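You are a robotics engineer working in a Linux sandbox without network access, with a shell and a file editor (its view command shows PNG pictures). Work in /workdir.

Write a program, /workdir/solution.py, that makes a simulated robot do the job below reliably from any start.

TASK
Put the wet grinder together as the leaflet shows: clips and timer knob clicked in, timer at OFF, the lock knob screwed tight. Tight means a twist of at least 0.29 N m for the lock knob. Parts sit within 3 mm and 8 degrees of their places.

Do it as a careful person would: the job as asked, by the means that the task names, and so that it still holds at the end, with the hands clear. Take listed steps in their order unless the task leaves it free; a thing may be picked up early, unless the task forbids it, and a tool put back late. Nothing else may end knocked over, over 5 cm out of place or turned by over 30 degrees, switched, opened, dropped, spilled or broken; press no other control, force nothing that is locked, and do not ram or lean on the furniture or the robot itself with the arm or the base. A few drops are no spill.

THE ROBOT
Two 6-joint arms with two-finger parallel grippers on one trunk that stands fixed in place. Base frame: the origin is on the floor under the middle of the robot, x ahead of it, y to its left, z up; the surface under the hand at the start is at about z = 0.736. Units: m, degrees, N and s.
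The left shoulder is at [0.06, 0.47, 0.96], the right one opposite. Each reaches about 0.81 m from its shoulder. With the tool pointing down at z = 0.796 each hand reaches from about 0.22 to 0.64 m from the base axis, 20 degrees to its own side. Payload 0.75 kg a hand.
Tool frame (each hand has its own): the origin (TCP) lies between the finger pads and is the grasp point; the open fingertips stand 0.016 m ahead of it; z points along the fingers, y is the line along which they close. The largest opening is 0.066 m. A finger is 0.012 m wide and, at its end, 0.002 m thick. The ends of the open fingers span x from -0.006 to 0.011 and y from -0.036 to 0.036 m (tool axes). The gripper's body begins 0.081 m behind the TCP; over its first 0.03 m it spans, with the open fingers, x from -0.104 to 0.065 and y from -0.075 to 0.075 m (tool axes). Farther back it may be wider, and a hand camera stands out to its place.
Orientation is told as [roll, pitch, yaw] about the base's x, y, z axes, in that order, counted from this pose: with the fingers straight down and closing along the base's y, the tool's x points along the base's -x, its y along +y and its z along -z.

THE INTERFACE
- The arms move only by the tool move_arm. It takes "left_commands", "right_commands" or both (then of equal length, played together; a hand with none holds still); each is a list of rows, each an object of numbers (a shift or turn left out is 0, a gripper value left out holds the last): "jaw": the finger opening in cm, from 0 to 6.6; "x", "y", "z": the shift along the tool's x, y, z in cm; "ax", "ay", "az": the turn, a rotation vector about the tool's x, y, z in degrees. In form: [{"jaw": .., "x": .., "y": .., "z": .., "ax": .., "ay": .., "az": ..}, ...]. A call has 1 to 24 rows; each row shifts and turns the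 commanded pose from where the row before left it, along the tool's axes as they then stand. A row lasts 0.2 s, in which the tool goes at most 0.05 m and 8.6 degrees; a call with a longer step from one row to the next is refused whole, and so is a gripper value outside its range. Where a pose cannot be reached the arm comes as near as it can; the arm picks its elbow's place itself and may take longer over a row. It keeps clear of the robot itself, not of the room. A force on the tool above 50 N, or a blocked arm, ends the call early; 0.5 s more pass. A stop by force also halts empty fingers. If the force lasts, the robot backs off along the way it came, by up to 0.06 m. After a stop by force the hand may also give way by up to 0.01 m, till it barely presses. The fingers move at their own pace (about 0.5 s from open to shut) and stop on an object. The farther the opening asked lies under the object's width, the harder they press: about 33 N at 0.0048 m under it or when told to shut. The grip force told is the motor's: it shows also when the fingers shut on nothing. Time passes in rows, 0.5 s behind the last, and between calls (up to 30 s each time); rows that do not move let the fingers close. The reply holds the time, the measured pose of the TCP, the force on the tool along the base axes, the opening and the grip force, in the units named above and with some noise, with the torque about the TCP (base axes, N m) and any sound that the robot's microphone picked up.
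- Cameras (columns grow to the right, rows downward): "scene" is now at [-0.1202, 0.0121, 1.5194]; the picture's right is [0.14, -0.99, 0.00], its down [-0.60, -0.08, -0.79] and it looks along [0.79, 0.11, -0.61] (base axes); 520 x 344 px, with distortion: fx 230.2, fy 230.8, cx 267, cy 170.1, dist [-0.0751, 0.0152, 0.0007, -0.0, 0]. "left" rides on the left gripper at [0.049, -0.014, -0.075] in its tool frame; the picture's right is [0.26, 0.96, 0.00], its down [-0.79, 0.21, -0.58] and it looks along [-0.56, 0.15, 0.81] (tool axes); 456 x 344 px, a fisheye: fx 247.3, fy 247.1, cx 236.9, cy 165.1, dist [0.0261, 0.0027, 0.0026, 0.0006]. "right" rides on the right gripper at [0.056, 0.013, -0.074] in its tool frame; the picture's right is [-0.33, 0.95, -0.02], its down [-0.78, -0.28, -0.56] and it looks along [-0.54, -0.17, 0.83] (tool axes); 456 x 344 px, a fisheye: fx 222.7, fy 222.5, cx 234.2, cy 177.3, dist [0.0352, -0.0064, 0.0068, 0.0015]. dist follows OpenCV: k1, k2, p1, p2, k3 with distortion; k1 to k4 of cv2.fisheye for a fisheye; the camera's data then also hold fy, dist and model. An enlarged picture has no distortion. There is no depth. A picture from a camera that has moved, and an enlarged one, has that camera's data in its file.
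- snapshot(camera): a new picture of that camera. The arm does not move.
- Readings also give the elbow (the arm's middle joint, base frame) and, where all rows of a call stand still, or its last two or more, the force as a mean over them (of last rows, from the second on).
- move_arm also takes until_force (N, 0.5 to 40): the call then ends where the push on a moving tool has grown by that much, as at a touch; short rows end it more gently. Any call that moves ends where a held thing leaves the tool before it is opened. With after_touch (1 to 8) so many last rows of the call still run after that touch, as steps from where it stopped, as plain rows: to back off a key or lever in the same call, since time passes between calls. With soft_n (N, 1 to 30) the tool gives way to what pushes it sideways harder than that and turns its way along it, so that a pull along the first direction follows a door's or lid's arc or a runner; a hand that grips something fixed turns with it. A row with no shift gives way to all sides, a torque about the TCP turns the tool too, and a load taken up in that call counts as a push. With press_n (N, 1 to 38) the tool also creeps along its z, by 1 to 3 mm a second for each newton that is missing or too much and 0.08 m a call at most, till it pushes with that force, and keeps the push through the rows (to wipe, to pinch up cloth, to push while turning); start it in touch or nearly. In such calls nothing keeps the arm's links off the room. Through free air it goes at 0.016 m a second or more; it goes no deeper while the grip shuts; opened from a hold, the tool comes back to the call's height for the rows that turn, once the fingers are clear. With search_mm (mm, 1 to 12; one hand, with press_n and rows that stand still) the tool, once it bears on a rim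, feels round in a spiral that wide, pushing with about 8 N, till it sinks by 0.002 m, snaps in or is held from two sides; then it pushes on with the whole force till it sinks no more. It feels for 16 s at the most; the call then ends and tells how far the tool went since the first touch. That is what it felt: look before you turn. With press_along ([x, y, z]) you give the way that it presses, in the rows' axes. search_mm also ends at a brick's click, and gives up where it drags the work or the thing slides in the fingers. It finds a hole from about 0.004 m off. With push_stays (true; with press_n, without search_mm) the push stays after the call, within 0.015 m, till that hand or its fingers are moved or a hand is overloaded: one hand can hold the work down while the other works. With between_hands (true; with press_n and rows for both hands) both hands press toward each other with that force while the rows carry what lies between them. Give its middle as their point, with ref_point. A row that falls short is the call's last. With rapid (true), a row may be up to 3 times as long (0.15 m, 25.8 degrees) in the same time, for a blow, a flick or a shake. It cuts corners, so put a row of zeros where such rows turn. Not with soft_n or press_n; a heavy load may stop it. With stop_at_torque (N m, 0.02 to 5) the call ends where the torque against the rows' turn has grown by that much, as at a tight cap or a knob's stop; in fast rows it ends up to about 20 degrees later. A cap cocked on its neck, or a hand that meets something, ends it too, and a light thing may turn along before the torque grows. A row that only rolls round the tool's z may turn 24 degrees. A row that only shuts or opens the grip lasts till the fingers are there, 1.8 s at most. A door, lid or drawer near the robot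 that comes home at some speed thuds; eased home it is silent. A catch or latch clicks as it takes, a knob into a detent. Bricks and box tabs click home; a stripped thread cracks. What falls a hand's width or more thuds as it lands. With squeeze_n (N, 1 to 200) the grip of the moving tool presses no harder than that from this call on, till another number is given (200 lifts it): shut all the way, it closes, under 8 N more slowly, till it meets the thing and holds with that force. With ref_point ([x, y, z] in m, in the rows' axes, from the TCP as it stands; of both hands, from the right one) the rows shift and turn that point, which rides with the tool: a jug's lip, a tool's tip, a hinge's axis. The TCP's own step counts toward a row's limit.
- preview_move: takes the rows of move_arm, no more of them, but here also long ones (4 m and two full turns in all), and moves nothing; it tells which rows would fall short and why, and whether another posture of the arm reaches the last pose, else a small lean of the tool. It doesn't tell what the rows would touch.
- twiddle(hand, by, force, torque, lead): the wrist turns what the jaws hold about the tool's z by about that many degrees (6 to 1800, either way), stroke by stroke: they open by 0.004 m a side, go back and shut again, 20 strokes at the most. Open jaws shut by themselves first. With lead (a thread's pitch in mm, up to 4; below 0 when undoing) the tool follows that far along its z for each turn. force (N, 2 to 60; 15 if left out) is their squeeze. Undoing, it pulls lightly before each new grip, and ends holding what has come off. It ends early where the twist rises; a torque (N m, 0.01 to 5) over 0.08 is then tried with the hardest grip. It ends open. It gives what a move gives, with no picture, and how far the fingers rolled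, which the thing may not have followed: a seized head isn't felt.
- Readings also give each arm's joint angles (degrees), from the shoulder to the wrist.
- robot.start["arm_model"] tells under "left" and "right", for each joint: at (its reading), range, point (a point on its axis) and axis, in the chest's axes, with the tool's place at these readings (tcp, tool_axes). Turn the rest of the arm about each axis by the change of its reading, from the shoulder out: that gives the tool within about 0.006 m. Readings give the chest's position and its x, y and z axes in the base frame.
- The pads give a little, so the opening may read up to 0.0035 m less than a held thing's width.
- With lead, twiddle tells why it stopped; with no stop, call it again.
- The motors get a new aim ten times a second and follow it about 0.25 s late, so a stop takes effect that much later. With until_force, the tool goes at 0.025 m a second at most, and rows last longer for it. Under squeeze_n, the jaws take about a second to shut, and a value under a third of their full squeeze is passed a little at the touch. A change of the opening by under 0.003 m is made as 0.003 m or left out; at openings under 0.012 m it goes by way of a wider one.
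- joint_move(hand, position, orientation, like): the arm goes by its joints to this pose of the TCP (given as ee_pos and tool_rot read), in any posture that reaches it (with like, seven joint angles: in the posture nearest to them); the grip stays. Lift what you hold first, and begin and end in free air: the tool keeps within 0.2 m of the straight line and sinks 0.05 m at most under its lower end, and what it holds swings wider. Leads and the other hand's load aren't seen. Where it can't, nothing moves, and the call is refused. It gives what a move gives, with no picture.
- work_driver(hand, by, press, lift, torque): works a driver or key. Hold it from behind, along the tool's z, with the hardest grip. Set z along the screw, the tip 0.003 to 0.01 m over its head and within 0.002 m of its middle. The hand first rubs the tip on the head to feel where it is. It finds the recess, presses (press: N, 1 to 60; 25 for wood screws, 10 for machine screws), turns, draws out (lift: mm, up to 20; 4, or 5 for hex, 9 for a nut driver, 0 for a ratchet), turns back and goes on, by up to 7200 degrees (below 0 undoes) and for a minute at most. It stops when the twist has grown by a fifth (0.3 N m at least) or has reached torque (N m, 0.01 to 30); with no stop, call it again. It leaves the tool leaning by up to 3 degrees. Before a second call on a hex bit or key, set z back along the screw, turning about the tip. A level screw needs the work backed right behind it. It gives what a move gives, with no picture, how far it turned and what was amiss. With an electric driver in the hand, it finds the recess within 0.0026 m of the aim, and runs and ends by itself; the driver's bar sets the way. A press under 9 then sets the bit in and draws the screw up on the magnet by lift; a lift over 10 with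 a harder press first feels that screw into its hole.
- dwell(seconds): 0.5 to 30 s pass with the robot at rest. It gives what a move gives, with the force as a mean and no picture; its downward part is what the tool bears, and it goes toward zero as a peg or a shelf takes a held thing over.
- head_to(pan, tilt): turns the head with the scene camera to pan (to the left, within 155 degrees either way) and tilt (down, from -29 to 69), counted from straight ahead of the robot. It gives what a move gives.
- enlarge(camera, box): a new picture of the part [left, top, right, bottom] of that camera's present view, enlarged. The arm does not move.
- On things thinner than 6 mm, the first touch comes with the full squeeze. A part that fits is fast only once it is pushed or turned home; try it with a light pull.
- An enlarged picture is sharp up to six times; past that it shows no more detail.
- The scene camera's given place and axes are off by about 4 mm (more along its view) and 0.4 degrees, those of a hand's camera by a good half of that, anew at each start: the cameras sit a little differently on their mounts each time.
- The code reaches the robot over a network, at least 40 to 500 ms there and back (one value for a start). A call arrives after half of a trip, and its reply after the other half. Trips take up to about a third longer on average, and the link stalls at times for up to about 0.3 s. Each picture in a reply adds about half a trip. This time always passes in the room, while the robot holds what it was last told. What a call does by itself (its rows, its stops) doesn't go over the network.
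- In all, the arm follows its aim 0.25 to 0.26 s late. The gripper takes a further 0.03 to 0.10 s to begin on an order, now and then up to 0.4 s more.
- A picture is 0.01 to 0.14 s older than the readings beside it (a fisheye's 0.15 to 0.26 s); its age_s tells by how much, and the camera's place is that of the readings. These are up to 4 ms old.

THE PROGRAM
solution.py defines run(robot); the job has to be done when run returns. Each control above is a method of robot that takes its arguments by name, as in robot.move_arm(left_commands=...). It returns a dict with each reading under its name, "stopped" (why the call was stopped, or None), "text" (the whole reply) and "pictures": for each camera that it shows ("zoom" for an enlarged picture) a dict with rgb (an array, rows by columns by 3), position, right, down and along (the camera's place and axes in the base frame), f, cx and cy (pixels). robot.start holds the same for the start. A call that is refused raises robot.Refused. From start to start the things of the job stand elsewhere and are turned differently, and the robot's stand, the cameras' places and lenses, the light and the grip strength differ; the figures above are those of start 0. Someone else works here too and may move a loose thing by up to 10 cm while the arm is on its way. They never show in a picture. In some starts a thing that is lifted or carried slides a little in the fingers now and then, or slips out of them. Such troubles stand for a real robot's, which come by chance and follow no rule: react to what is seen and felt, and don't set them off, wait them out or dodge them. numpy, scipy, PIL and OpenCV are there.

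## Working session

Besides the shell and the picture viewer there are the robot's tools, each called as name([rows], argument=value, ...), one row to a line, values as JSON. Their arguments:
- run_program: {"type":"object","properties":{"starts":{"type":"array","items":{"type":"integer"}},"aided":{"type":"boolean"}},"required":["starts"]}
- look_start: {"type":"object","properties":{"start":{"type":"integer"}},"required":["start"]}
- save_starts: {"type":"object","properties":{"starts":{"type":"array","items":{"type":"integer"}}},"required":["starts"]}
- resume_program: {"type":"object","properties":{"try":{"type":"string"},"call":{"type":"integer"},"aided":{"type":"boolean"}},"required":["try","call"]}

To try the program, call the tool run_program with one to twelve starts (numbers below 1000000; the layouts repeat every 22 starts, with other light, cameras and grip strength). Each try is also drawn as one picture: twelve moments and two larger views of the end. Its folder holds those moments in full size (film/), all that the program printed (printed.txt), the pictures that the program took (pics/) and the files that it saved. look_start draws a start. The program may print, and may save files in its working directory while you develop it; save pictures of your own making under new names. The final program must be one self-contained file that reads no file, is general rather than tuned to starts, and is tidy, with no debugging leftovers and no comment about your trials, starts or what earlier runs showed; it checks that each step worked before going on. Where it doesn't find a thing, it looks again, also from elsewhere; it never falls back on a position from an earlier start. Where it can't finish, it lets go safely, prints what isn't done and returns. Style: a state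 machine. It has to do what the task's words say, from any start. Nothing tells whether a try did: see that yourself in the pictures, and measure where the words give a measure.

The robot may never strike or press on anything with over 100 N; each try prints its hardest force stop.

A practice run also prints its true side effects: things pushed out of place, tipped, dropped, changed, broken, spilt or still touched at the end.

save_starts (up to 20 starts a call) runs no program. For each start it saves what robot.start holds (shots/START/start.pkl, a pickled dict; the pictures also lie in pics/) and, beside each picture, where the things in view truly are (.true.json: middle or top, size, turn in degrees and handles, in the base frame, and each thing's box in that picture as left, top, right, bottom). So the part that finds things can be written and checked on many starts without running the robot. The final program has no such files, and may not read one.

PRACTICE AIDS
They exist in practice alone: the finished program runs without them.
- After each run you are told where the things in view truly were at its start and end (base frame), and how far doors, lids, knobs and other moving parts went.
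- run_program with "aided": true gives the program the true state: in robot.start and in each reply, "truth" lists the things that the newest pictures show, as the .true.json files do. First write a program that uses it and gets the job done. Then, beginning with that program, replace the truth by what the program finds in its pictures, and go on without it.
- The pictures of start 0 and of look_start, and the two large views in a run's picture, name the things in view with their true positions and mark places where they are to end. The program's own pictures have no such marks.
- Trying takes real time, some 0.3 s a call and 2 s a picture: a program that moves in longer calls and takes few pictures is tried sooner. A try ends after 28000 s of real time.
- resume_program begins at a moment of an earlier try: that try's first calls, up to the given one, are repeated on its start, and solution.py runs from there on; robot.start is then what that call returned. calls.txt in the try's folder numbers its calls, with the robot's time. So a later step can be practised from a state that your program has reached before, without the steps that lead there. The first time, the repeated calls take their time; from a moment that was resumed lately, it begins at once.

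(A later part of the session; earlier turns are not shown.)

```bash
cd /workdir && wc -l src/*.py dev/*.py tools/*
```

```text
   282 src/10_geometry.py
   185 src/20_models.py
   380 src/30_vision.py
   261 src/40_arm.py
   304 src/50_scene.py
   293 src/60_planner.py
   409 src/70_job.py
    67 dev/ba.py
    40 dev/base0.py
    39 dev/cal.py
    23 dev/col.py
    69 dev/dbg.py
    61 dev/dims.py
    21 dev/e1.py
    25 dev/e10.py
    35 dev/e2.py
    25 dev/e3.py
    34 dev/e4.py
    26 dev/e5.py
    10 dev/e6.py
    16 dev/e7.py
    40 dev/e8.py
    31 dev/e9.py
    56 dev/fing.py
    14 dev/hook.py
    84 dev/kin.py
    27 dev/kmod.py
    27 dev/lag.py
    18 dev/lag2.py
     4 dev/off.py
    63 dev/par.py
     1 dev/pre.py
    22 dev/replay.py
    33 dev/sim.py
    17 dev/sizes.py
    22 dev/t1.py
    16 dev/t2.py
    30 dev/util.py
     5 tools/build.py
     4 tools/calls.py
     6 tools/f.py
     2 tools/l.sh
    14 tools/mont.py
    16 tools/plot.py
     9 tools/rep.py
     2 tools/simall.sh
  3168 total
```

```bash
cd /workdir && cat src/00*.py src/10*.py src/20*.py
```

```text
import re

import cv2
import numpy as np
from scipy.spatial import ConvexHull
from scipy.spatial.transform import Rotation

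MM = 0.001
DEG = np.pi / 180
UP = np.array([0.0, 0.0, 1.0])


# ---------------------------------------------------------------- poses

def rot_x(a):
    c, s = np.cos(a), np.sin(a)
    return np.array([[1, 0, 0], [0, c, -s], [0, s, c]])


def rot_y(a):
    c, s = np.cos(a), np.sin(a)
    return np.array([[c, 0, s], [0, 1, 0], [-s, 0, c]])


def rot_z(a):
    c, s = np.cos(a), np.sin(a)
    return np.array([[c, -s, 0], [s, c, 0], [0, 0, 1]])


def pose(p=(0, 0, 0), R=None):
    T = np.eye(4)
    T[:3, 3] = p
    if R is not None:
        T[:3, :3] = R
    return T


def inverse(T):
    return pose(-T[:3, :3].T @ T[:3, 3], T[:3, :3].T)


def apply(T, points):
    return np.asarray(points, float) @ T[:3, :3].T + T[:3, 3]


def shifted(T, by):
    return pose(T[:3, 3] + by, T[:3, :3])


def about(point, R):
    """The turn R about a point."""
    return pose(point - R @ point, R)


def rotation(vector):
    return cv2.Rodrigues(np.array(vector, float))[0]


def nudged(T, twist):
    """T shifted and turned about its own origin, in its parent's axes."""
    return pose(T[:3, 3] + twist[:3], rotation(twist[3:]) @ T[:3, :3])


def difference(A, B):
    """The twist that nudges B into A."""
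    return np.r_[A[:3, 3] - B[:3, 3], Rotation.from_matrix(A[:3, :3] @ B[:3, :3].T).as_rotvec()]


def unit(v):
    return v / (np.linalg.norm(v, axis=-1, keepdims=True) + 1e-12)


def wrap(a, period=2 * np.pi):
    return (a + period / 2) % period - period / 2


def yaw_of(T):
    return np.arctan2(T[1, 0] - T[0, 1], T[0, 0] + T[1, 1])


def tilt_of(T):
    return np.arccos(np.clip(T[2, 2], -1, 1))


def heading_of(v):
    return np.arctan2(v[1], v[0])


def spread(shift, turn):
    """Standard deviations of a pose from mm and degrees, each one number or three."""
    return np.r_[np.broadcast_to(shift, 3) * MM, np.broadcast_to(turn, 3) * DEG]


# ---------------------------------------------------------------- solids (sizes are given in mm)

class Block:
    """A convex solid, the hull of its corners."""

    def __init__(self, corners, drawn=True):
        self.corners = np.array(corners, float) * MM
        self.drawn = drawn
        self.hull = ConvexHull(self.corners)
        self.planes = np.unique(self.hull.equations.round(7), axis=0)

    def distance(self, points):
        return (points @ self.planes[:, :3].T + self.planes[:, 3]).max(-1)

    def hides(self, points, eye):
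        start = points @ self.planes[:, :3].T + self.planes[:, 3]
        rise = self.planes[:, :3] @ eye + self.planes[:, 3] - start
        t = -start / np.where(np.abs(rise) < 1e-12, 1e-12, rise)
        return np.where(rise < 0, t, 0).max(1) < np.where(rise >= 0, t, 1).min(1)

    def edges(self):
        """Rows of point, direction and the normals of the two faces that meet there."""
        rows = []
        for i, face in enumerate(self.hull.simplices):
            for k, j in enumerate(self.hull.neighbors[i]):
                n1, n2 = self.hull.equations[[i, j], :3]
                if j > i and n1 @ n2 < 0.9995:
                    a, b = self.corners[np.delete(face, k)]
                    n = max(1, round(np.linalg.norm(b - a) / Shape.SPACING))
                    rows += [np.r_[a + (b - a) * (m + 0.5) / n, unit(b - a), n1, n2] for m in range(n)]
        return np.array(rows)

    def limbs(self, eye):
        return np.zeros((0, 9))

    def surface(self, step):
        points = list(self.corners)
        for a, b, c in self.corners[self.hull.simplices]:
            n = int(max(np.linalg.norm(e) for e in (b - a, c - a, c - b)) / step) + 1
            points += [a + (b - a) * i / n + (c - a) * j / n for i in range(n + 1) for j in range(n + 1 - i)]
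        return np.array(points)


class Round:
    """A cylinder or cone about the z axis of its frame, with or without a bore."""

    def __init__(self, z0, z1, r0, r1=None, bore=0.0, at=(0, 0, 0), axes=None, drawn=True):
        self.z0, self.z1, self.r0, self.bore = z0 * MM, z1 * MM, r0 * MM, bore * MM
        self.r1 = self.r0 if r1 is None else r1 * MM
        self.slope = (self.r1 - self.r0) / (self.z1 - self.z0)
        self.frame = pose(np.array(at) * MM, axes)
        self.local = inverse(self.frame)
        self.drawn = drawn
        r = max(self.r0, self.r1)
        self.corners = apply(self.frame, [(x, y, z) for x in (-r, r) for y in (-r, r) for z in (self.z0, self.z1)])

    def radius(self, z):
        return self.r0 + self.slope * (z - self.z0)

    def distance(self, points):
        x, y, z = np.moveaxis(apply(self.local, points), -1, 0)
        r = np.hypot(x, y)
        d = np.maximum((r - self.radius(z)) / np.hypot(1, self.slope), np.maximum(self.z0 - z, z - self.z1))
        d = np.maximum(d, r - max(self.r0, self.r1))
        return np.maximum(d, self.bore - r) if self.bore else d

    def hides(self, points, eye):
        p = apply(self.local, points)
        d = apply(self.local, eye) - p
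        dz = np.where(np.abs(d[:, 2]) < 1e-9, 1e-9, d[:, 2])
        ta, tb = (self.z0 - p[:, 2]) / dz, (self.z1 - p[:, 2]) / dz
        lo, hi = np.maximum(np.minimum(ta, tb), 0), np.minimum(np.maximum(ta, tb), 1)
        grow = self.slope * dz
        curve = (d[:, :2] ** 2).sum(1) - grow ** 2
        nearest = (self.radius(p[:, 2]) * grow - (p[:, :2] * d[:, :2]).sum(1)) / np.maximum(curve, 1e-12)
        t = np.stack([lo, hi, np.clip(nearest, lo, np.maximum(lo, hi))])
        r = np.hypot(p[:, 0] + t * d[:, 0], p[:, 1] + t * d[:, 1])
        return (lo < hi) & (r < self.radius(p[:, 2] + t * dz)).any(0) & (r.max(0) > self.bore)

    def placed(self, points, *directions):
        R = self.frame[:3, :3]
        return np.hstack([apply(self.frame, points)] + [np.broadcast_to(d, points.shape) @ R.T for d in directions])

    @staticmethod
    def spokes(r, step):
        a = np.linspace(0, 2 * np.pi, max(6, int(2 * np.pi * r / step)), endpoint=False)
        return np.c_[np.cos(a), np.sin(a), 0 * a]

    def edges(self):
        rows = []
        for z, r, face in ((self.z0, self.r0, -UP), (self.z1, self.r1, UP)):
            out = self.spokes(r, Shape.SPACING)
            rows.append(self.placed(out * r + z * UP, np.cross(UP, out), unit(out - self.slope * UP), face))
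            if self.bore:
                out = self.spokes(self.bore, Shape.SPACING)
                rows.append(self.placed(out * self.bore + z * UP, np.cross(UP, out), -out, face))
        return np.vstack(rows)

    def limbs(self, eye):
        """Rows of point, direction and normal along the two lines where the sight grazes the mantle."""
        e = apply(self.local, eye)
        c = self.radius(e[2]) / (np.hypot(e[0], e[1]) + 1e-9)
        if abs(c) > 0.97:
            return np.zeros((0, 9))
        n = max(1, round((self.z1 - self.z0) / Shape.SPACING))
        z = (self.z0 + (self.z1 - self.z0) * (np.arange(n) + 0.5) / n)[:, None]
        rows = []
        for side in (-1, 1):
            out = rot_z(heading_of(e) + side * np.arccos(c))[:, 0]
            rows.append(self.placed(out * self.radius(z) + z * UP, unit(UP + self.slope * out), out))
        return np.vstack(rows)

    def surface(self, step):
        rings = [(self.radius(z), z) for z in np.linspace(self.z0, self.z1, int((self.z1 - self.z0) / step) + 2)]
        for z, r in ((self.z0, self.r0), (self.z1, self.r1)):
            rings += [(q, z) for q in np.arange(self.bore, r, step)]
        return apply(self.frame, np.vstack([self.spokes(r, step) * r + z * UP for r, z in rings]))


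class Shape:
    """A union of solids with the edges that a camera can see on it."""
    SPACING = 0.8 * MM

    def __init__(self, *solids):
        self.solids = solids
        corners = np.vstack([s.corners for s in solids])
        self.middle = (corners.min(0) + corners.max(0)) / 2
        self.half = corners.max(0) - self.middle
        self.reach = np.linalg.norm(corners - self.middle, axis=1).max()
        self.top = corners[:, 2].max()
        self.lines = self.outer_edges()
        self.clouds = {}

    def outer_edges(self):
        rows = np.vstack([np.zeros((0, 12))] + [s.edges() for s in self.solids if s.drawn])
        a = (np.arange(24) + 0.5) * np.pi / 12
        u, v = rows[:, None, 6:9], np.cross(rows[:, 3:6], rows[:, 6:9])[:, None]
        around = rows[:, None, :3] + 0.1 * MM * (u * np.cos(a)[:, None] + v * np.sin(a)[:, None])
        inside = np.stack([s.distance(around) < 0 for s in self.solids])
        alone = inside.any(2).sum(0) <= 1
        return rows[alone | (inside.any(0).mean(1) < 0.45)]

    def distance(self, points):
        return np.min([s.distance(points) for s in self.solids], axis=0)

    def hides(self, points, eye):
        hidden = np.zeros(len(points), bool)
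        near = np.linalg.norm(np.cross(unit(points - eye), self.middle - eye), axis=1) < self.reach
        if near.any():
            hidden[near] = np.any([s.hides(points[near], eye) for s in self.solids], axis=0)
        return hidden

    def outline(self, eye, every):
        """Points, directions and slightly lifted points of the edges that face the eye."""
        p, n1, n2 = self.lines[:, :3], self.lines[:, 6:9], self.lines[:, 9:]
        f1, f2 = ((eye - p) * n1).sum(1) > 0, ((eye - p) * n2).sum(1) > 0
        shown = (f1 != f2) | (f1 & ((n1 * n2).sum(1) < 0.6))
        rows = np.vstack([np.c_[self.lines[shown, :6], unit(n1 + n2)[shown]]]
                         + [s.limbs(eye) for s in self.solids if s.drawn])[::every]
        lifted = rows[:, :3] + 0.1 * MM * rows[:, 6:]
        free = ~self.hides(lifted, eye)
        return rows[free, :3], rows[free, 3:6], lifted[free]

    def cloud(self, step):
        if step not in self.clouds:
            points = np.vstack([s.surface(step) for s in self.solids])
            points = points[self.distance(points) > -0.2 * MM]
            self.clouds[step] = points[np.unique((points / step).round(), axis=0, return_index=True)[1]]
        return self.clouds[step]


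def box(x0, x1, y0, y1, z0, z1, **how):
    return Block([(x, y, z) for x in (x0, x1) for y in (y0, y1) for z in (z0, z1)], **how)


def loft(*levels, **how):
    """The hull of level rectangles, each given as z, x0, x1, y0, y1."""
    return Block([(x, y, z) for z, x0, x1, y0, y1 in levels for x in (x0, x1) for y in (y0, y1)], **how)


def cushion(x0, x1, half_y, radius, levels, **how):
    """A box with round corners; each level is a height and an inset."""
    corners = []
    for z, inset in levels:
        for k, (x, y) in enumerate([(x1 - radius, half_y - radius), (x0 + radius, half_y - radius),
                                    (x0 + radius, radius - half_y), (x1 - radius, radius - half_y)]):
            for a in (k + np.linspace(0, 1, 9)) * np.pi / 2:
                corners.append((x + (radius - inset) * np.cos(a), y + (radius - inset) * np.sin(a), z))
    return Block(corners, **how)


# ---------------------------------------------------------------- the gripper

FINGERTIP = np.array([2.3, 0, 17.1]) * MM
WIDEST = 66 * MM

FINGERS = {s: Shape(loft((17.1, -2.6, 7.2, s * 0.2, s * 1.4), (-35, -21.2, 17.3, s * 5.5, s * 24.7)),
                    loft((-35, -21.2, 17.3, s * 5.5, s * 24.7), (-62, -31, 20, s * 6.5, s * 24.7),
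                         (-78, -31, 20, s * 6.5, s * 24.7), drawn=False),
                    Round(6.2, 24.7, 22, at=(12.9, 0, -62.7), axes=rot_x(-s * np.pi / 2), drawn=False))
           for s in (-1, 1)}


def palm_shape(camera):
    """The gripper behind its fingers, with the hand camera that stands out to the given place."""
    x, y, z = camera / MM
    bracket = loft((-92, -106, -100, -24, 24), (-108, -114, -56, -24, 24), (-140, -114, -30, -24, 24), drawn=False)
    return Shape(bracket, *[box(*sides, drawn=False) for sides in (
        (-40, 24, -76, 76, -108, -81), (-60, 30, -30, 30, -160, -108), (-40, 40, -45, 45, -240, -160),
        (24, x + 12, y - 12, y + 12, z - 24, z + 8))])


DECK = Shape(box(-300, 185, -620, 620, 400, 845, drawn=False))


# ---------------------------------------------------------------- the grinder

BASE_TOP, SHAFT_TIP, BOARD = 81.8, 215.7, 10.0
SHAFT = np.outer(np.arange(SHAFT_TIP - 3, BASE_TOP, -8), UP) * MM
STUB = (-120.2, -63.4, BASE_TOP)
DRUM_FLOOR = 13.0
ACROSS = rot_y(np.pi / 2)


def base_shape():
    return Shape(cushion(-155.3, 112.3, 117.5, 41, [(57.5, 0), (78, 0), (79.9, 0.5), (81.3, 1.9), (BASE_TOP, 3.8)]),
                 cushion(-157.7, 114.7, 120, 43.5, [(0, 0), (55, 0)], drawn=False),
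                 Round(BASE_TOP, 200, 5.6), Round(200, 202.6, 5.6, 3.5), Round(202.6, SHAFT_TIP - 1.2, 3.5),
                 Round(SHAFT_TIP - 1.2, SHAFT_TIP, 3.5, 2.5),
                 Round(0, 0.5, 7.3, at=STUB), Round(0.5, 8.3, 2.7, at=STUB), Round(8.3, 9.3, 2.7, 1.7, at=STUB))


def drum_shape():
    return Shape(Round(0, DRUM_FLOOR, 93.7, bore=6.8), Round(DRUM_FLOOR, 86, 93.7, bore=90.9), 
                 Round(86, 88, 95.7, bore=90.9), Round(DRUM_FLOOR, 47.5, 11.9, bore=6.8))


def cradle_shape():
    solids = [box(-14.5, 14.5, -14.5, 14.5, 38, 43.5), Round(43.5, 63, 12.6, bore=6.2)]
    for s in (-1, 1):
        y = s * 45.2
        solids += [box(-76, 76, s * 30.2, s * 35.2, 0, 6.9), box(-11.6, 11.6, s * 35.2, s * 55.8, 0, 6.9),
                   loft((6.9, -5.8, 5.8, y - 3.9, y + 3.9), (30.6, -5.8, 5.8, y - 3.9, y + 3.9),
                        (32.3, -5.1, 5.1, y - 3.1, y + 3.1))]
        for x0, x1, top in ((s * 70.3, s * 76, 37.8), (s * 14.5, s * 20.2, 43.5)):
            prong = [(5.4, 6.9), (5.4, top - 4), (6.6, top), (13.5, top), (18.9, 6.9)]
            solids += [box(x0, x1, -30.2, 30.2, 0, 6.9), box(x0, x1, -5.4, 5.4, 6.9, 12.8)]
            solids += [Block([(x, t * y, z) for x in (x0, x1) for y, z in prong]) for t in (-1, 1)]
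    return Shape(*solids)


def stone_shape():
    return Shape(Round(-19.8, 19.8, 27.9, axes=ACROSS), Round(-22.1, -19.8, 25.6, 27.9, axes=ACROSS),
                 Round(19.8, 22.1, 27.9, 25.6, axes=ACROSS), Round(-30, 30, 4.8, axes=ACROSS))


def clip_shape():
    return Shape(box(-4.6, 4.6, -12.4, 12.4, 11.6, 22.8),
                 loft((0, -2.4, 2.4, -4.1, 4.1), (1.5, -2.4, 2.4, -5, 5), (11.6, -2.4, 2.4, -5, 5)))


def wiper_shape():
    return Shape(box(-8.1, -4.1, -10, 10, 0, 42.1), box(4.1, 8.1, -10, 10, 0, 42.1),
                 box(-4.1, 4.1, -10, -6.1, 0, 42.1), box(-4.1, 4.1, 6.1, 10, 0, 42.1),
                 box(8.1, 42, -1.7, 1.7, 0, 33.9), box(8.1, 24, -7.5, 7.5, 0, 2.5))


def lock_shape():
    return Shape(Round(0, 14.7, 10.7), Round(14.7, 26.2, 19.6), Round(26.2, 28, 19.6, 13.8))


def cover_shape():
    return Shape(Round(0, 6.5, 89, bore=86, drawn=False), Round(6.5, 9, 96.2, bore=23.4), Round(9, 25, 26.5, bore=23.4))


def timer_shape():
    return Shape(Round(0, 10.4, 16.8), box(-15.4, 15.4, -5.3, 5.3, 10.4, 24.2), box(2.7, 13.5, -1.3, 1.3, 24.2, 24.4))


def ring_shape(radius, height):
    return Shape(Round(0, height, radius, bore=6.5))


class Hold:
    """The pose of a hand on a part: the fingers close on a point and lean about the line along which they close."""

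    def __init__(self, point, width, lean, across=0, depth=5.5, cost=0.0):
        R = rot_z(across * DEG) @ rot_y(np.pi - lean * DEG)
        beyond = max(3.0, depth - 4 * abs(np.sin(lean * DEG))) * MM
        self.point, self.width = np.array(point) * MM, width * MM
        self.T = pose(self.point + R @ (beyond * UP - FINGERTIP), R)
        self.cost = cost + (lean / 40) ** 2


def holds(point, width, lean, step=5, **how):
    return [Hold(point, width, a, **how) for a in np.arange(-lean, lean + 1, step)]


def clip_holds():
    """Holds on the ends of a clip's head; the slanting ones stay clear of what the clip may lie on."""
    slanting = [(a, np.cos(a * DEG), np.sin(a * DEG)) for a in (*range(8, 33, 4), *range(50, 131, 10))]
    return holds((0, 0, 19.5), 24.9, 16, 4, depth=4.5) + [
        Hold((s * (min(3.6 - 4.9 * abs(cos), 2.6) - 3 * sin), 0, 17.2 + 3.8 * cos), 24.9, s * a, depth=3,
             cost=20 * (a > 32))
        for a, cos, sin in slanting for s in (-1, 1)]


CLIP_PRESSES = [Hold((np.clip(a, -3, 3), 0, 27.6), 0, a, depth=3, cost=(a / 4) ** 2) for a in range(-8, 9, 2)]
KNOB_PRESSES = [Hold((0, 0, 31), 0, a, across, depth=3) for a in range(-40, 41, 10) for across in range(0, 360, 30)]


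def turns(count, about_axis=rot_z):
    return [pose(R=about_axis(2 * np.pi * k / count)) for k in range(count)]


def place(x, y, z, yaw=0):
    return pose(np.array([x, y, z]) * MM, rot_z(yaw * DEG))


class Kind:
    """What is known of a kind of part before it is seen.

    alike: turns that leave it unchanged; rests: its other ways of lying; on, seats: where it belongs;
    entry: the height (mm) over its seat at which it first meets what takes it; mass: in kg.
    """

    def __init__(self, name, shape, colour, alike, grips=(), on=None, seats=(), entry=0.0, rests=(), mass=0.02):
        self.name, self.shape, self.colour, self.alike = name, shape, colour, np.array(alike)
        self.holds, self.on, self.seats, self.entry, self.mass = list(grips), on, seats, entry * MM, mass
        self.rests = [np.eye(3)] + list(rests)

    def period(self, rest):
        """The turn about the vertical, in degrees, after which it lies as before."""
        return next(a for a in (10, 180, 360) if np.isclose(rest @ self.alike[:, :3, :3], rot_z(a * DEG) @ rest).all((1, 2)).any())


def ring(name, colour, radius, height, level, grip, rests=()):
    return Kind(name, ring_shape(radius, height), colour, turns(36) + [about(height / 2 * MM * UP, rot_x(np.pi)) @ T for T in turns(36)],
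                holds((0, 0, grip), 2 * radius, 60 if not rests else 90), "base", [place(0, 0, level)],
                SHAFT_TIP - level, rests)


def catalogue():
    """The kinds of parts in the order of the leaflet."""
    sideways = [rot_x(np.pi / 2), rot_x(-np.pi / 2)]
    return [
        Kind("base", base_shape(), "white", turns(1), 
             [h for a in range(0, 360, 15) for h in holds((0, 0, BASE_TOP + 18), 11.2, 70, across=a, depth=14)], mass=2.5),
        ring("coupling", "dark", 25.6, 11.5, BASE_TOP, 8.0),
        Kind("drum", drum_shape(), "grey", turns(36), holds((0, 0, 41), 23.8, 40, 2.5, depth=10), "base",
             [place(0, 0, 93.3)], SHAFT_TIP - 93.3, mass=1.5),
        ring("collar", "blue", 11.5, 9.5, 141, 7.5),
        Kind("cradle", cradle_shape(), "white", turns(2),
             [h for a in range(0, 180, 10) for h in holds((0, 0, 55), 25.2, 50, across=a, depth=7)], "base",
             [place(0, 0, 114.1, 90)], SHAFT_TIP - 150.5, mass=0.1),
        Kind("stone", stone_shape(), "grey", [a @ b for a in turns(2) for b in turns(90, rot_x)],
             holds((0, 0, 0), 55.8, 24, 3, depth=7), "cradle", [place(44.2, 0, 20), place(-44.2, 0, 20, 180)], 29,
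             mass=0.25),
        Kind("clip", clip_shape(), "yellow", turns(2), clip_holds(), "cradle",
             [place(73, 0, 26.4), place(-73, 0, 26.4, 180)], 12, [ACROSS, rot_x(np.pi)]),
        Kind("wiper", wiper_shape(), "green", turns(1),
             [h for a in (0, 180) for h in holds((0, 0, 34), 20, 50, across=a, depth=9)], "cradle",
             [place(0, 45.2, 6.9, 90), place(0, -45.2, 6.9, -90)], 26, sideways + [rot_y(-np.pi / 2)]),
        ring("sleeve", "grey", 10.5, 19.2, 177.3, 12, [ACROSS]),
        ring("washer", "yellow", 16.2, 8.6, 196.5, 7.2),
        Kind("lock knob", lock_shape(), "dark", turns(36), holds((0, 0, 20), 39.2, 45, depth=7), "base",
             [place(0, 0, 205.1)], SHAFT_TIP - 205.1),
        Kind("cover", cover_shape(), "white", turns(36), holds((0, 0, 18.5), 53, 50, depth=7), "base",
             [place(0, 0, 175)], 48, mass=0.1),
        Kind("timer knob", timer_shape(), "red", turns(1),
             [h for a in (0, 180) for h in holds((0, 0, 19), 10.6, 60, across=a)]
             + [h for a in (90, 270) for h in holds((0, 0, 19), 31, 60, across=a, cost=0.5)], "base",
             [place(STUB[0], STUB[1], BASE_TOP + 2.4)], 7),
    ]cat: 'src/00*.py': No such file or directory
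```

```bash
cd /workdir && cat src/30*.py
```

```text
# ---------------------------------------------------------------- frames, pictures and the belief about them

class Frame:
    """A pose in its parent frame, or in the world if it has none."""
    size = 6

    def __init__(self, T=None, parent=None):
        self.T = np.eye(4) if T is None else T
        self.parent = parent

    @property
    def world(self):
        return self.T if self.parent is None else self.parent.world @ self.T

    @property
    def at(self):
        return self.world[:3, 3]

    def chain(self):
        return [self] + (self.parent.chain() if self.parent else [])

    def seen_from(self, other):
        return inverse(other.world) @ self.world

    def basis(self):
        """The twists that the frame's unknowns give it."""
        return np.eye(6)

    def nudge(self, change):
        self.T = nudged(self.T, change)


class Body(Frame):
    name = ""

    def __init__(self, shape, T=None, parent=None):
        super().__init__(T, parent)
        self.shape, self.scale = shape, 1.0

    def point(self, local):
        return apply(self.world, np.asarray(local) * self.scale)

    def local(self, points):
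        return apply(inverse(self.world), points) / self.scale

    def sized(self, T):
        """Poses from the catalogue, at this body's size."""
        T = np.array(T)
        T[..., :3, 3] *= self.scale
        return T

    @property
    def middle(self):
        return self.point(self.shape.middle)

    def distance(self, points, limit):
        """Signed distances of points from the body, up to a limit."""
        local = self.local(points)
        near = (np.abs(local - self.shape.middle) < self.shape.half + limit).all(-1)
        distance = np.full(near.shape, limit)
        if near.any():
            distance[near] = np.minimum(self.shape.distance(local[near]) * self.scale, limit)
        return distance

    def hides(self, points, eye):
        return self.shape.hides(self.local(points), self.local(eye))


class Part(Body):
    def __init__(self, kind):
        super().__init__(kind.shape)
        self.kind, self.name, self.mass = kind, kind.name, kind.mass
        self.found = False
        self.done = kind.name == "base"
        self.seat = None

    def lose(self):
        self.found = self.done

    def off_seat(self):
        """The twist, in the axes of what holds the seat, that takes the seat to the part."""
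        T = self.seen_from(self.seat.parent) @ self.sized(self.kind.alike)
        return difference(T[(T[:, :3, :3] * self.seat.T[:3, :3]).sum((1, 2)).argmax()], self.seat.T)

    @property
    def entry(self):
        return self.kind.entry * self.scale

    def cloud(self):
        return self.shape.cloud(float(np.clip(self.shape.reach / 14, 2 * MM, 12 * MM))) * self.scale

    def resting(self, spot, R):
        """Its pose when it lies, turned by R, with its middle over a spot of the ground."""
        p = spot - R @ self.shape.middle * self.scale
        p[2] = spot[2] - (self.cloud() @ R[2]).min()
        return pose(p, R)


def camera_pose(picture):
    u, _, vt = np.linalg.svd(np.array([picture["right"], picture["down"], picture["along"]]).T)
    return pose(picture["position"], u @ vt)


def doubled(normals):
    x, y = normals[..., 0], normals[..., 1]
    return np.stack([x * x - y * y, 2 * x * y], -1)


def sample(image, uv):
    flat = np.asarray(uv, np.float32).reshape(-1, 2)
    grid = np.resize(flat, (len(flat) // 512 + 1, 512, 2))
    values = cv2.remap(image, grid, None, cv2.INTER_LINEAR, borderMode=cv2.BORDER_REPLICATE)
    return values.reshape(-1, *image.shape[2:])[:len(flat)].reshape(uv.shape[:-1] + image.shape[2:])


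class View:
    """A picture with its lens and the frame of its camera."""

    def __init__(self, picture, camera):
        self.camera = camera
        self.rgb = cv2.GaussianBlur(np.asarray(picture["rgb"], np.float32), (0, 0), 0.8)
        self.size = np.array(self.rgb.shape[1::-1])
        self.focus = np.array([picture["f"], picture.get("fy", picture["f"])])
        self.centre = np.array([picture["cx"], picture["cy"]]) - 0.5
        self.lens, self.dist = picture.get("model"), picture.get("dist")
        tone = np.log(self.rgb + 25)
        self.tone = tone + 0.7 * (tone - tone.mean(2, keepdims=True))
        self.fields = {}

    def pixels(self, seen):
        """Picture positions of points that are given in the camera's axes."""
        if self.lens == "fisheye":
            r = np.hypot(seen[..., :1], seen[..., 1:2]) + 1e-12
            a = np.minimum(np.arctan2(r, seen[..., 2:]), 1.5)
            flat = seen[..., :2] * (a / r * np.polyval(np.r_[self.dist[::-1], 1], a * a))
        else:
            flat = seen[..., :2] / np.maximum(seen[..., 2:], 1e-3)
            if self.lens:
                k1, k2, p1, p2, k3 = self.dist
                x, y = flat[..., 0], flat[..., 1]
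                rr = x * x + y * y
                gain = 1 + rr * (k1 + rr * (k2 + rr * k3))
                flat = np.stack([x * gain + 2 * p1 * x * y + p2 * (rr + 2 * x * x),
                                 y * gain + 2 * p2 * x * y + p1 * (rr + 2 * y * y)], -1)
        return flat * self.focus + self.centre

    def project(self, points):
        return self.pixels(apply(inverse(self.camera.world), points))

    def shows(self, uv, margin=3):
        inside = ((uv > margin) & (uv < self.size - 1 - margin)).all(-1)
        if self.lens == "fisheye":
            inside &= (((uv - self.centre) / self.focus) ** 2).sum(-1) < 1.04
        return inside

    def pixel_size(self, point):
        return np.linalg.norm(point - self.camera.at) / self.focus[0]

    def field(self, blur):
        """Edge directions as doubled angles, with a length near 1 on clear edges."""
        if blur not in self.fields:
            gx, gy = (cv2.Scharr(self.tone, -1, *d) / 32 for d in ((1, 0), (0, 1)))
            xx, yy, xy = (gx * gx).sum(2), (gy * gy).sum(2), (gx * gy).sum(2)
            field = np.dstack([xx - yy, 2 * xy]) / (xx + yy + 0.04 ** 2)[..., None]
            self.fields[blur] = cv2.GaussianBlur(field, (0, 0), blur) if blur else field
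        return self.fields[blur]

    def unhidden(self, points, bodies):
        keep, eye = self.shows(self.project(points)), self.camera.at
        for body in bodies:
            if keep.any():
                keep[keep] = ~body.hides(points[keep], eye)
        return keep

    def outline(self, body, others=(), gap=3.0):
        """The body's visible edge points (own axes), their picture positions and their normals there."""
        every = max(1, round(gap * self.pixel_size(body.middle) / Shape.SPACING))
        points, along, lifted = body.shape.outline(body.local(self.camera.at), every)
        keep = self.unhidden(body.point(lifted), [other for other in others if other is not body])
        points, along = points[keep], along[keep]
        uv = self.project(body.point(points))
        run = unit(self.project(body.point(points + 0.1 * MM * along)) - uv)
        return points, uv, run[:, ::-1] * [1, -1]

    def colours(self, part, others):
        """The picture's colours at the points of a part that show."""
        points, eye = part.cloud() / part.scale, part.local(self.camera.at)
        points = part.point(points[~part.shape.hides(points + MM * unit(eye - points), eye)])
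        return sample(self.rgb, self.project(points[self.unhidden(points, [other for other in others if other is not part])]))

    def agreement(self, uv, normals, blur=0):
        return (sample(self.field(blur), uv) * doubled(normals)).sum(-1)

    def best_shift(self, uv, normals, span, blur):
        """The shift in pixels at which an outline fits best, and its score there."""
        corner = np.floor(uv.min(0)).astype(int)
        cell = np.round(uv - corner).astype(int)
        w, h = cell.max(0) + 1
        stamp = np.zeros((h, w, 2), np.float32)
        np.add.at(stamp, (cell[:, 1], cell[:, 0]), doubled(normals) / (len(uv) + 10))
        move = np.float32([[1, 0, span - corner[0]], [0, 1, span - corner[1]]])
        area = cv2.warpAffine(self.field(blur), move, (w + 2 * span, h + 2 * span), flags=cv2.INTER_NEAREST)
        _, score, _, spot = cv2.minMaxLoc(cv2.matchTemplate(area, stamp, cv2.TM_CCORR))
        return np.array(spot) - span, score

    def crossings(self, uv, normals, span):
        """Offsets and weights of the three clearest edges along each normal."""
        steps = np.arange(-span - 1.5, span + 1.6, 0.5)
        line = uv[:, None] + steps[:, None] * normals[:, None]
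        side = (normals[:, ::-1] * [1, -1])[:, None]
        tone = sum(sample(self.tone, line + k * side) for k in (-1.3, 0, 1.3)) / 3
        slope = np.linalg.norm(tone[:, 2:] - tone[:, :-2], axis=2)
        a, b, c = slope[:, :-2], slope[:, 1:-1], slope[:, 2:]
        offset = steps[2:-2] + 0.25 * (a - c) / np.minimum(a - 2 * b + c, -1e-9)
        aligned = self.agreement(line[:, 2:-2], normals[:, None])
        weight = np.where((b >= a) & (b > c) & (aligned > 0.1), aligned * b / (b + 0.05), 0)
        best = np.argsort(-weight, axis=1)[:, :3]
        return np.take_along_axis(offset, best, 1), np.take_along_axis(weight, best, 1)


class Match:
    """The edges that a picture shows within a span (pixels) of a body's outline."""

    def __init__(self, view, body, others, span):
        self.view, self.body, self.span = view, body, span
        self.points, self.uv, self.normals = view.outline(body, others)
        self.count = len(self.points)
        self.offsets, self.weights = view.crossings(self.uv, self.normals, np.ceil(span))
        self.score = view.agreement(self.uv, self.normals).sum() / (self.count + 1)

    def gaps(self):
        """How far each point now lies from its likeliest edge, and the weight of that measurement."""
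        moved = self.view.project(self.body.point(self.points)) - self.uv
        gaps = self.offsets - (moved * self.normals).sum(1)[:, None]
        trust = self.weights / (1 + (gaps / (0.6 * self.span)) ** 2) ** 2
        pick = np.arange(self.count), trust.argmax(1)
        noise = np.hypot(0.5, 0.25 * MM / self.view.pixel_size(self.body.middle))
        return gaps[pick], trust[pick] / noise ** 2 / (1 + trust[pick].sum() / 30)


class Belief:
    """One Gaussian over the size of the parts and the poses of all uncertain frames."""

    def __init__(self):
        self.scale = 1.0
        self.cov = np.array([[0.025 ** 2]])
        self.slots = {}

    def remember(self):
        return self.scale, self.cov.copy(), dict(self.slots), [(f, dict(vars(f))) for f in self.slots]

    def recall(self, memory):
        self.scale, self.cov, self.slots = memory[0], memory[1].copy(), dict(memory[2])
        for frame, values in memory[3]:
            vars(frame).update(values)

    def loosen(self, frame, deviations, keep=1.0):
        """Adds uncertainty to a frame, keeping the given share of what it had."""
        if frame not in self.slots:
            self.slots[frame] = slice(len(self.cov), len(self.cov) + frame.size)
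            self.cov = np.pad(self.cov, (0, frame.size))
        slot = self.slots[frame]
        self.cov[slot] *= keep
        self.cov[:, slot] *= keep
        self.cov[slot, slot] += np.diag(deviations ** 2)

    def put(self, frame, parent, T, deviations):
        """Gives a frame a new pose in a parent, unrelated to what was believed of it."""
        frame.parent, frame.T = parent, T
        self.loosen(frame, deviations, keep=0)
        self.nudge(np.zeros(len(self.cov)))

    def hang(self, frame, parent):
        """Lets a frame ride on another parent from now on."""
        motion, axes = self.motion(frame, parent), parent.world[:3, :3].T
        change = np.eye(len(self.cov))
        change[self.slots[frame]] = np.vstack([axes @ motion[:3], axes @ motion[3:6]])
        self.cov = change @ self.cov @ change.T
        frame.T, frame.parent = frame.seen_from(parent), parent

    def nudge(self, change):
        self.scale *= np.exp(change[0])
        for frame, slot in self.slots.items():
            frame.nudge(change[slot])
            if isinstance(frame, Part):
                frame.scale = self.scale

    def motion(self, frame, other):
        """How the unknowns shift, turn and grow a frame against another, in the world's axes."""
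        motion = np.zeros((7, len(self.cov)))
        motion[6, 0] = isinstance(frame, Part)
        for sign, end in ((1, frame), (-1, other)):
            for link in end.chain():
                if link in self.slots:
                    axes = link.parent.world[:3, :3] if link.parent else np.eye(3)
                    shift, turn = axes @ link.basis().reshape(2, 3, -1)
                    shift = shift + np.cross(turn.T, frame.at - link.at).T
                    motion[:6, self.slots[link]] += sign * np.vstack([shift, turn])
        return motion

    def deviations(self, frame, other):
        motion = self.motion(frame, other)[:6]
        return np.sqrt(np.abs(np.diag(motion @ self.cov @ motion.T)))

    @staticmethod
    def flow(view, body, points, normals):
        """How far edge points move along their normals as the body shifts, turns and grows."""
        world = body.point(points)
        uv = view.project(world + 1e-5 * np.eye(4, 3)[:, None])
        pull = ((uv[:3] - uv[3]) * normals).sum(2).T / 1e-5
        return np.c_[pull, np.cross(world - body.at, pull), (pull * (world - body.at)).sum(1)]

    def sweep(self, view, bodies, others):
        """Tries the three most uncertain ways in which the outlines can move; gives the best change."""
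        outlines = [(body, *view.outline(body, others)) for body in bodies]
        flow = np.vstack([self.flow(view, body, p, n) @ self.motion(body, view.camera) for body, p, _, n in outlines])
        if len(flow) < 8:
            return np.zeros(len(self.cov))
        some = slice(None, None, len(flow) // 220 + 1)
        flow = flow[some] / np.sqrt(len(flow[some]))
        variances, modes = np.linalg.eigh(flow @ self.cov @ flow.T)
        sigmas = np.sqrt(np.abs(variances[-3:])) + 1e-6
        ways = self.cov @ flow.T @ modes[:, -3:] / sigmas ** 2
        step = max(1.5, np.prod(5 * sigmas + 2) ** (1 / 3) / 22)
        grid = np.stack(np.meshgrid(*[step * np.arange(-n, n + 1) for n in (2.7 * sigmas / step).round()]), -1).reshape(-1, 3)
        points, drift = [], []
        for body, p, _, _ in outlines:
            twist, arm = (self.motion(body, view.camera) @ ways).T, (body.point(p) - body.at)[:, None]
            points.append(body.point(p))
            drift.append(twist[:, :3] + np.cross(twist[:, 3:6], arm) + twist[:, 6:] * arm)
        uv = view.project(np.vstack(points)[some] + np.einsum("gk,nkd->gnd", grid, np.vstack(drift)[some]))
        normals = np.vstack([o[3] for o in outlines])[some]
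        score = (view.agreement(uv, normals, round(step)) * view.shows(uv)).mean(1)
        return ways @ grid[np.argmax(score * np.exp(-0.015 * ((grid / sigmas) ** 2).sum(1)))]

    def fit(self, pairs, others, spans, start=None):
        """Updates the belief until, for each pair of view and body, the outline lies on the picture's edges."""
        state = np.zeros(len(self.cov)) if start is None else start
        self.nudge(state)
        for span in spans:
            matches = [Match(view, body, others, span) for view, body in pairs]
            used = [(m, self.motion(m.body, m.view.camera), self.flow(m.view, m.body, m.points, m.normals))
                    for m in matches if m.count > 3]
            for _ in range(3):
                information, pull = np.zeros_like(self.cov), np.zeros_like(state)
                for match, motion, flow in used:
                    gaps, weights = match.gaps()
                    information += motion.T @ ((flow.T * weights) @ flow) @ motion
                    pull += (gaps * weights) @ flow @ motion
                damping = np.eye(len(state)) + self.cov @ information
                change = np.linalg.solve(damping, self.cov @ (pull + information @ state)) - state
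                self.nudge(change)
                state = state + change
        cov = np.linalg.solve(damping, self.cov)
        self.cov = (cov + cov.T) / 2
        return matches

    def observe(self, view, bodies, others, groups):
        """Fits the bodies that show in a picture, leaving out those that are not where they were believed to be.

        The coarse search goes by the given groups of bodies, which move independently. Gives the matches by body.
        """
        shown = [body for body in bodies if len(view.outline(body, others)[0]) >= 10]
        if not shown:
            return {}
        memory = self.remember()
        groups = [[body for body in group if body in shown] for group in groups]
        start = sum(self.sweep(view, group, others) for group in list(filter(None, groups)) or [shown])
        matches = {m.body: m for m in self.fit([(view, body) for body in shown], others, (6, 4, 2.5, 2), start)}
        sound = [body for body in shown if matches[body].score > SEEN]
        if len(sound) < len(shown):
            self.recall(memory)
            if sound:
                matches.update({m.body: m for m in self.fit([(view, b) for b in sound], others, (6, 4, 2.5, 2), start)})
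        return matches


SEEN = 0.27  # the share of an outline that must lie on edges
```

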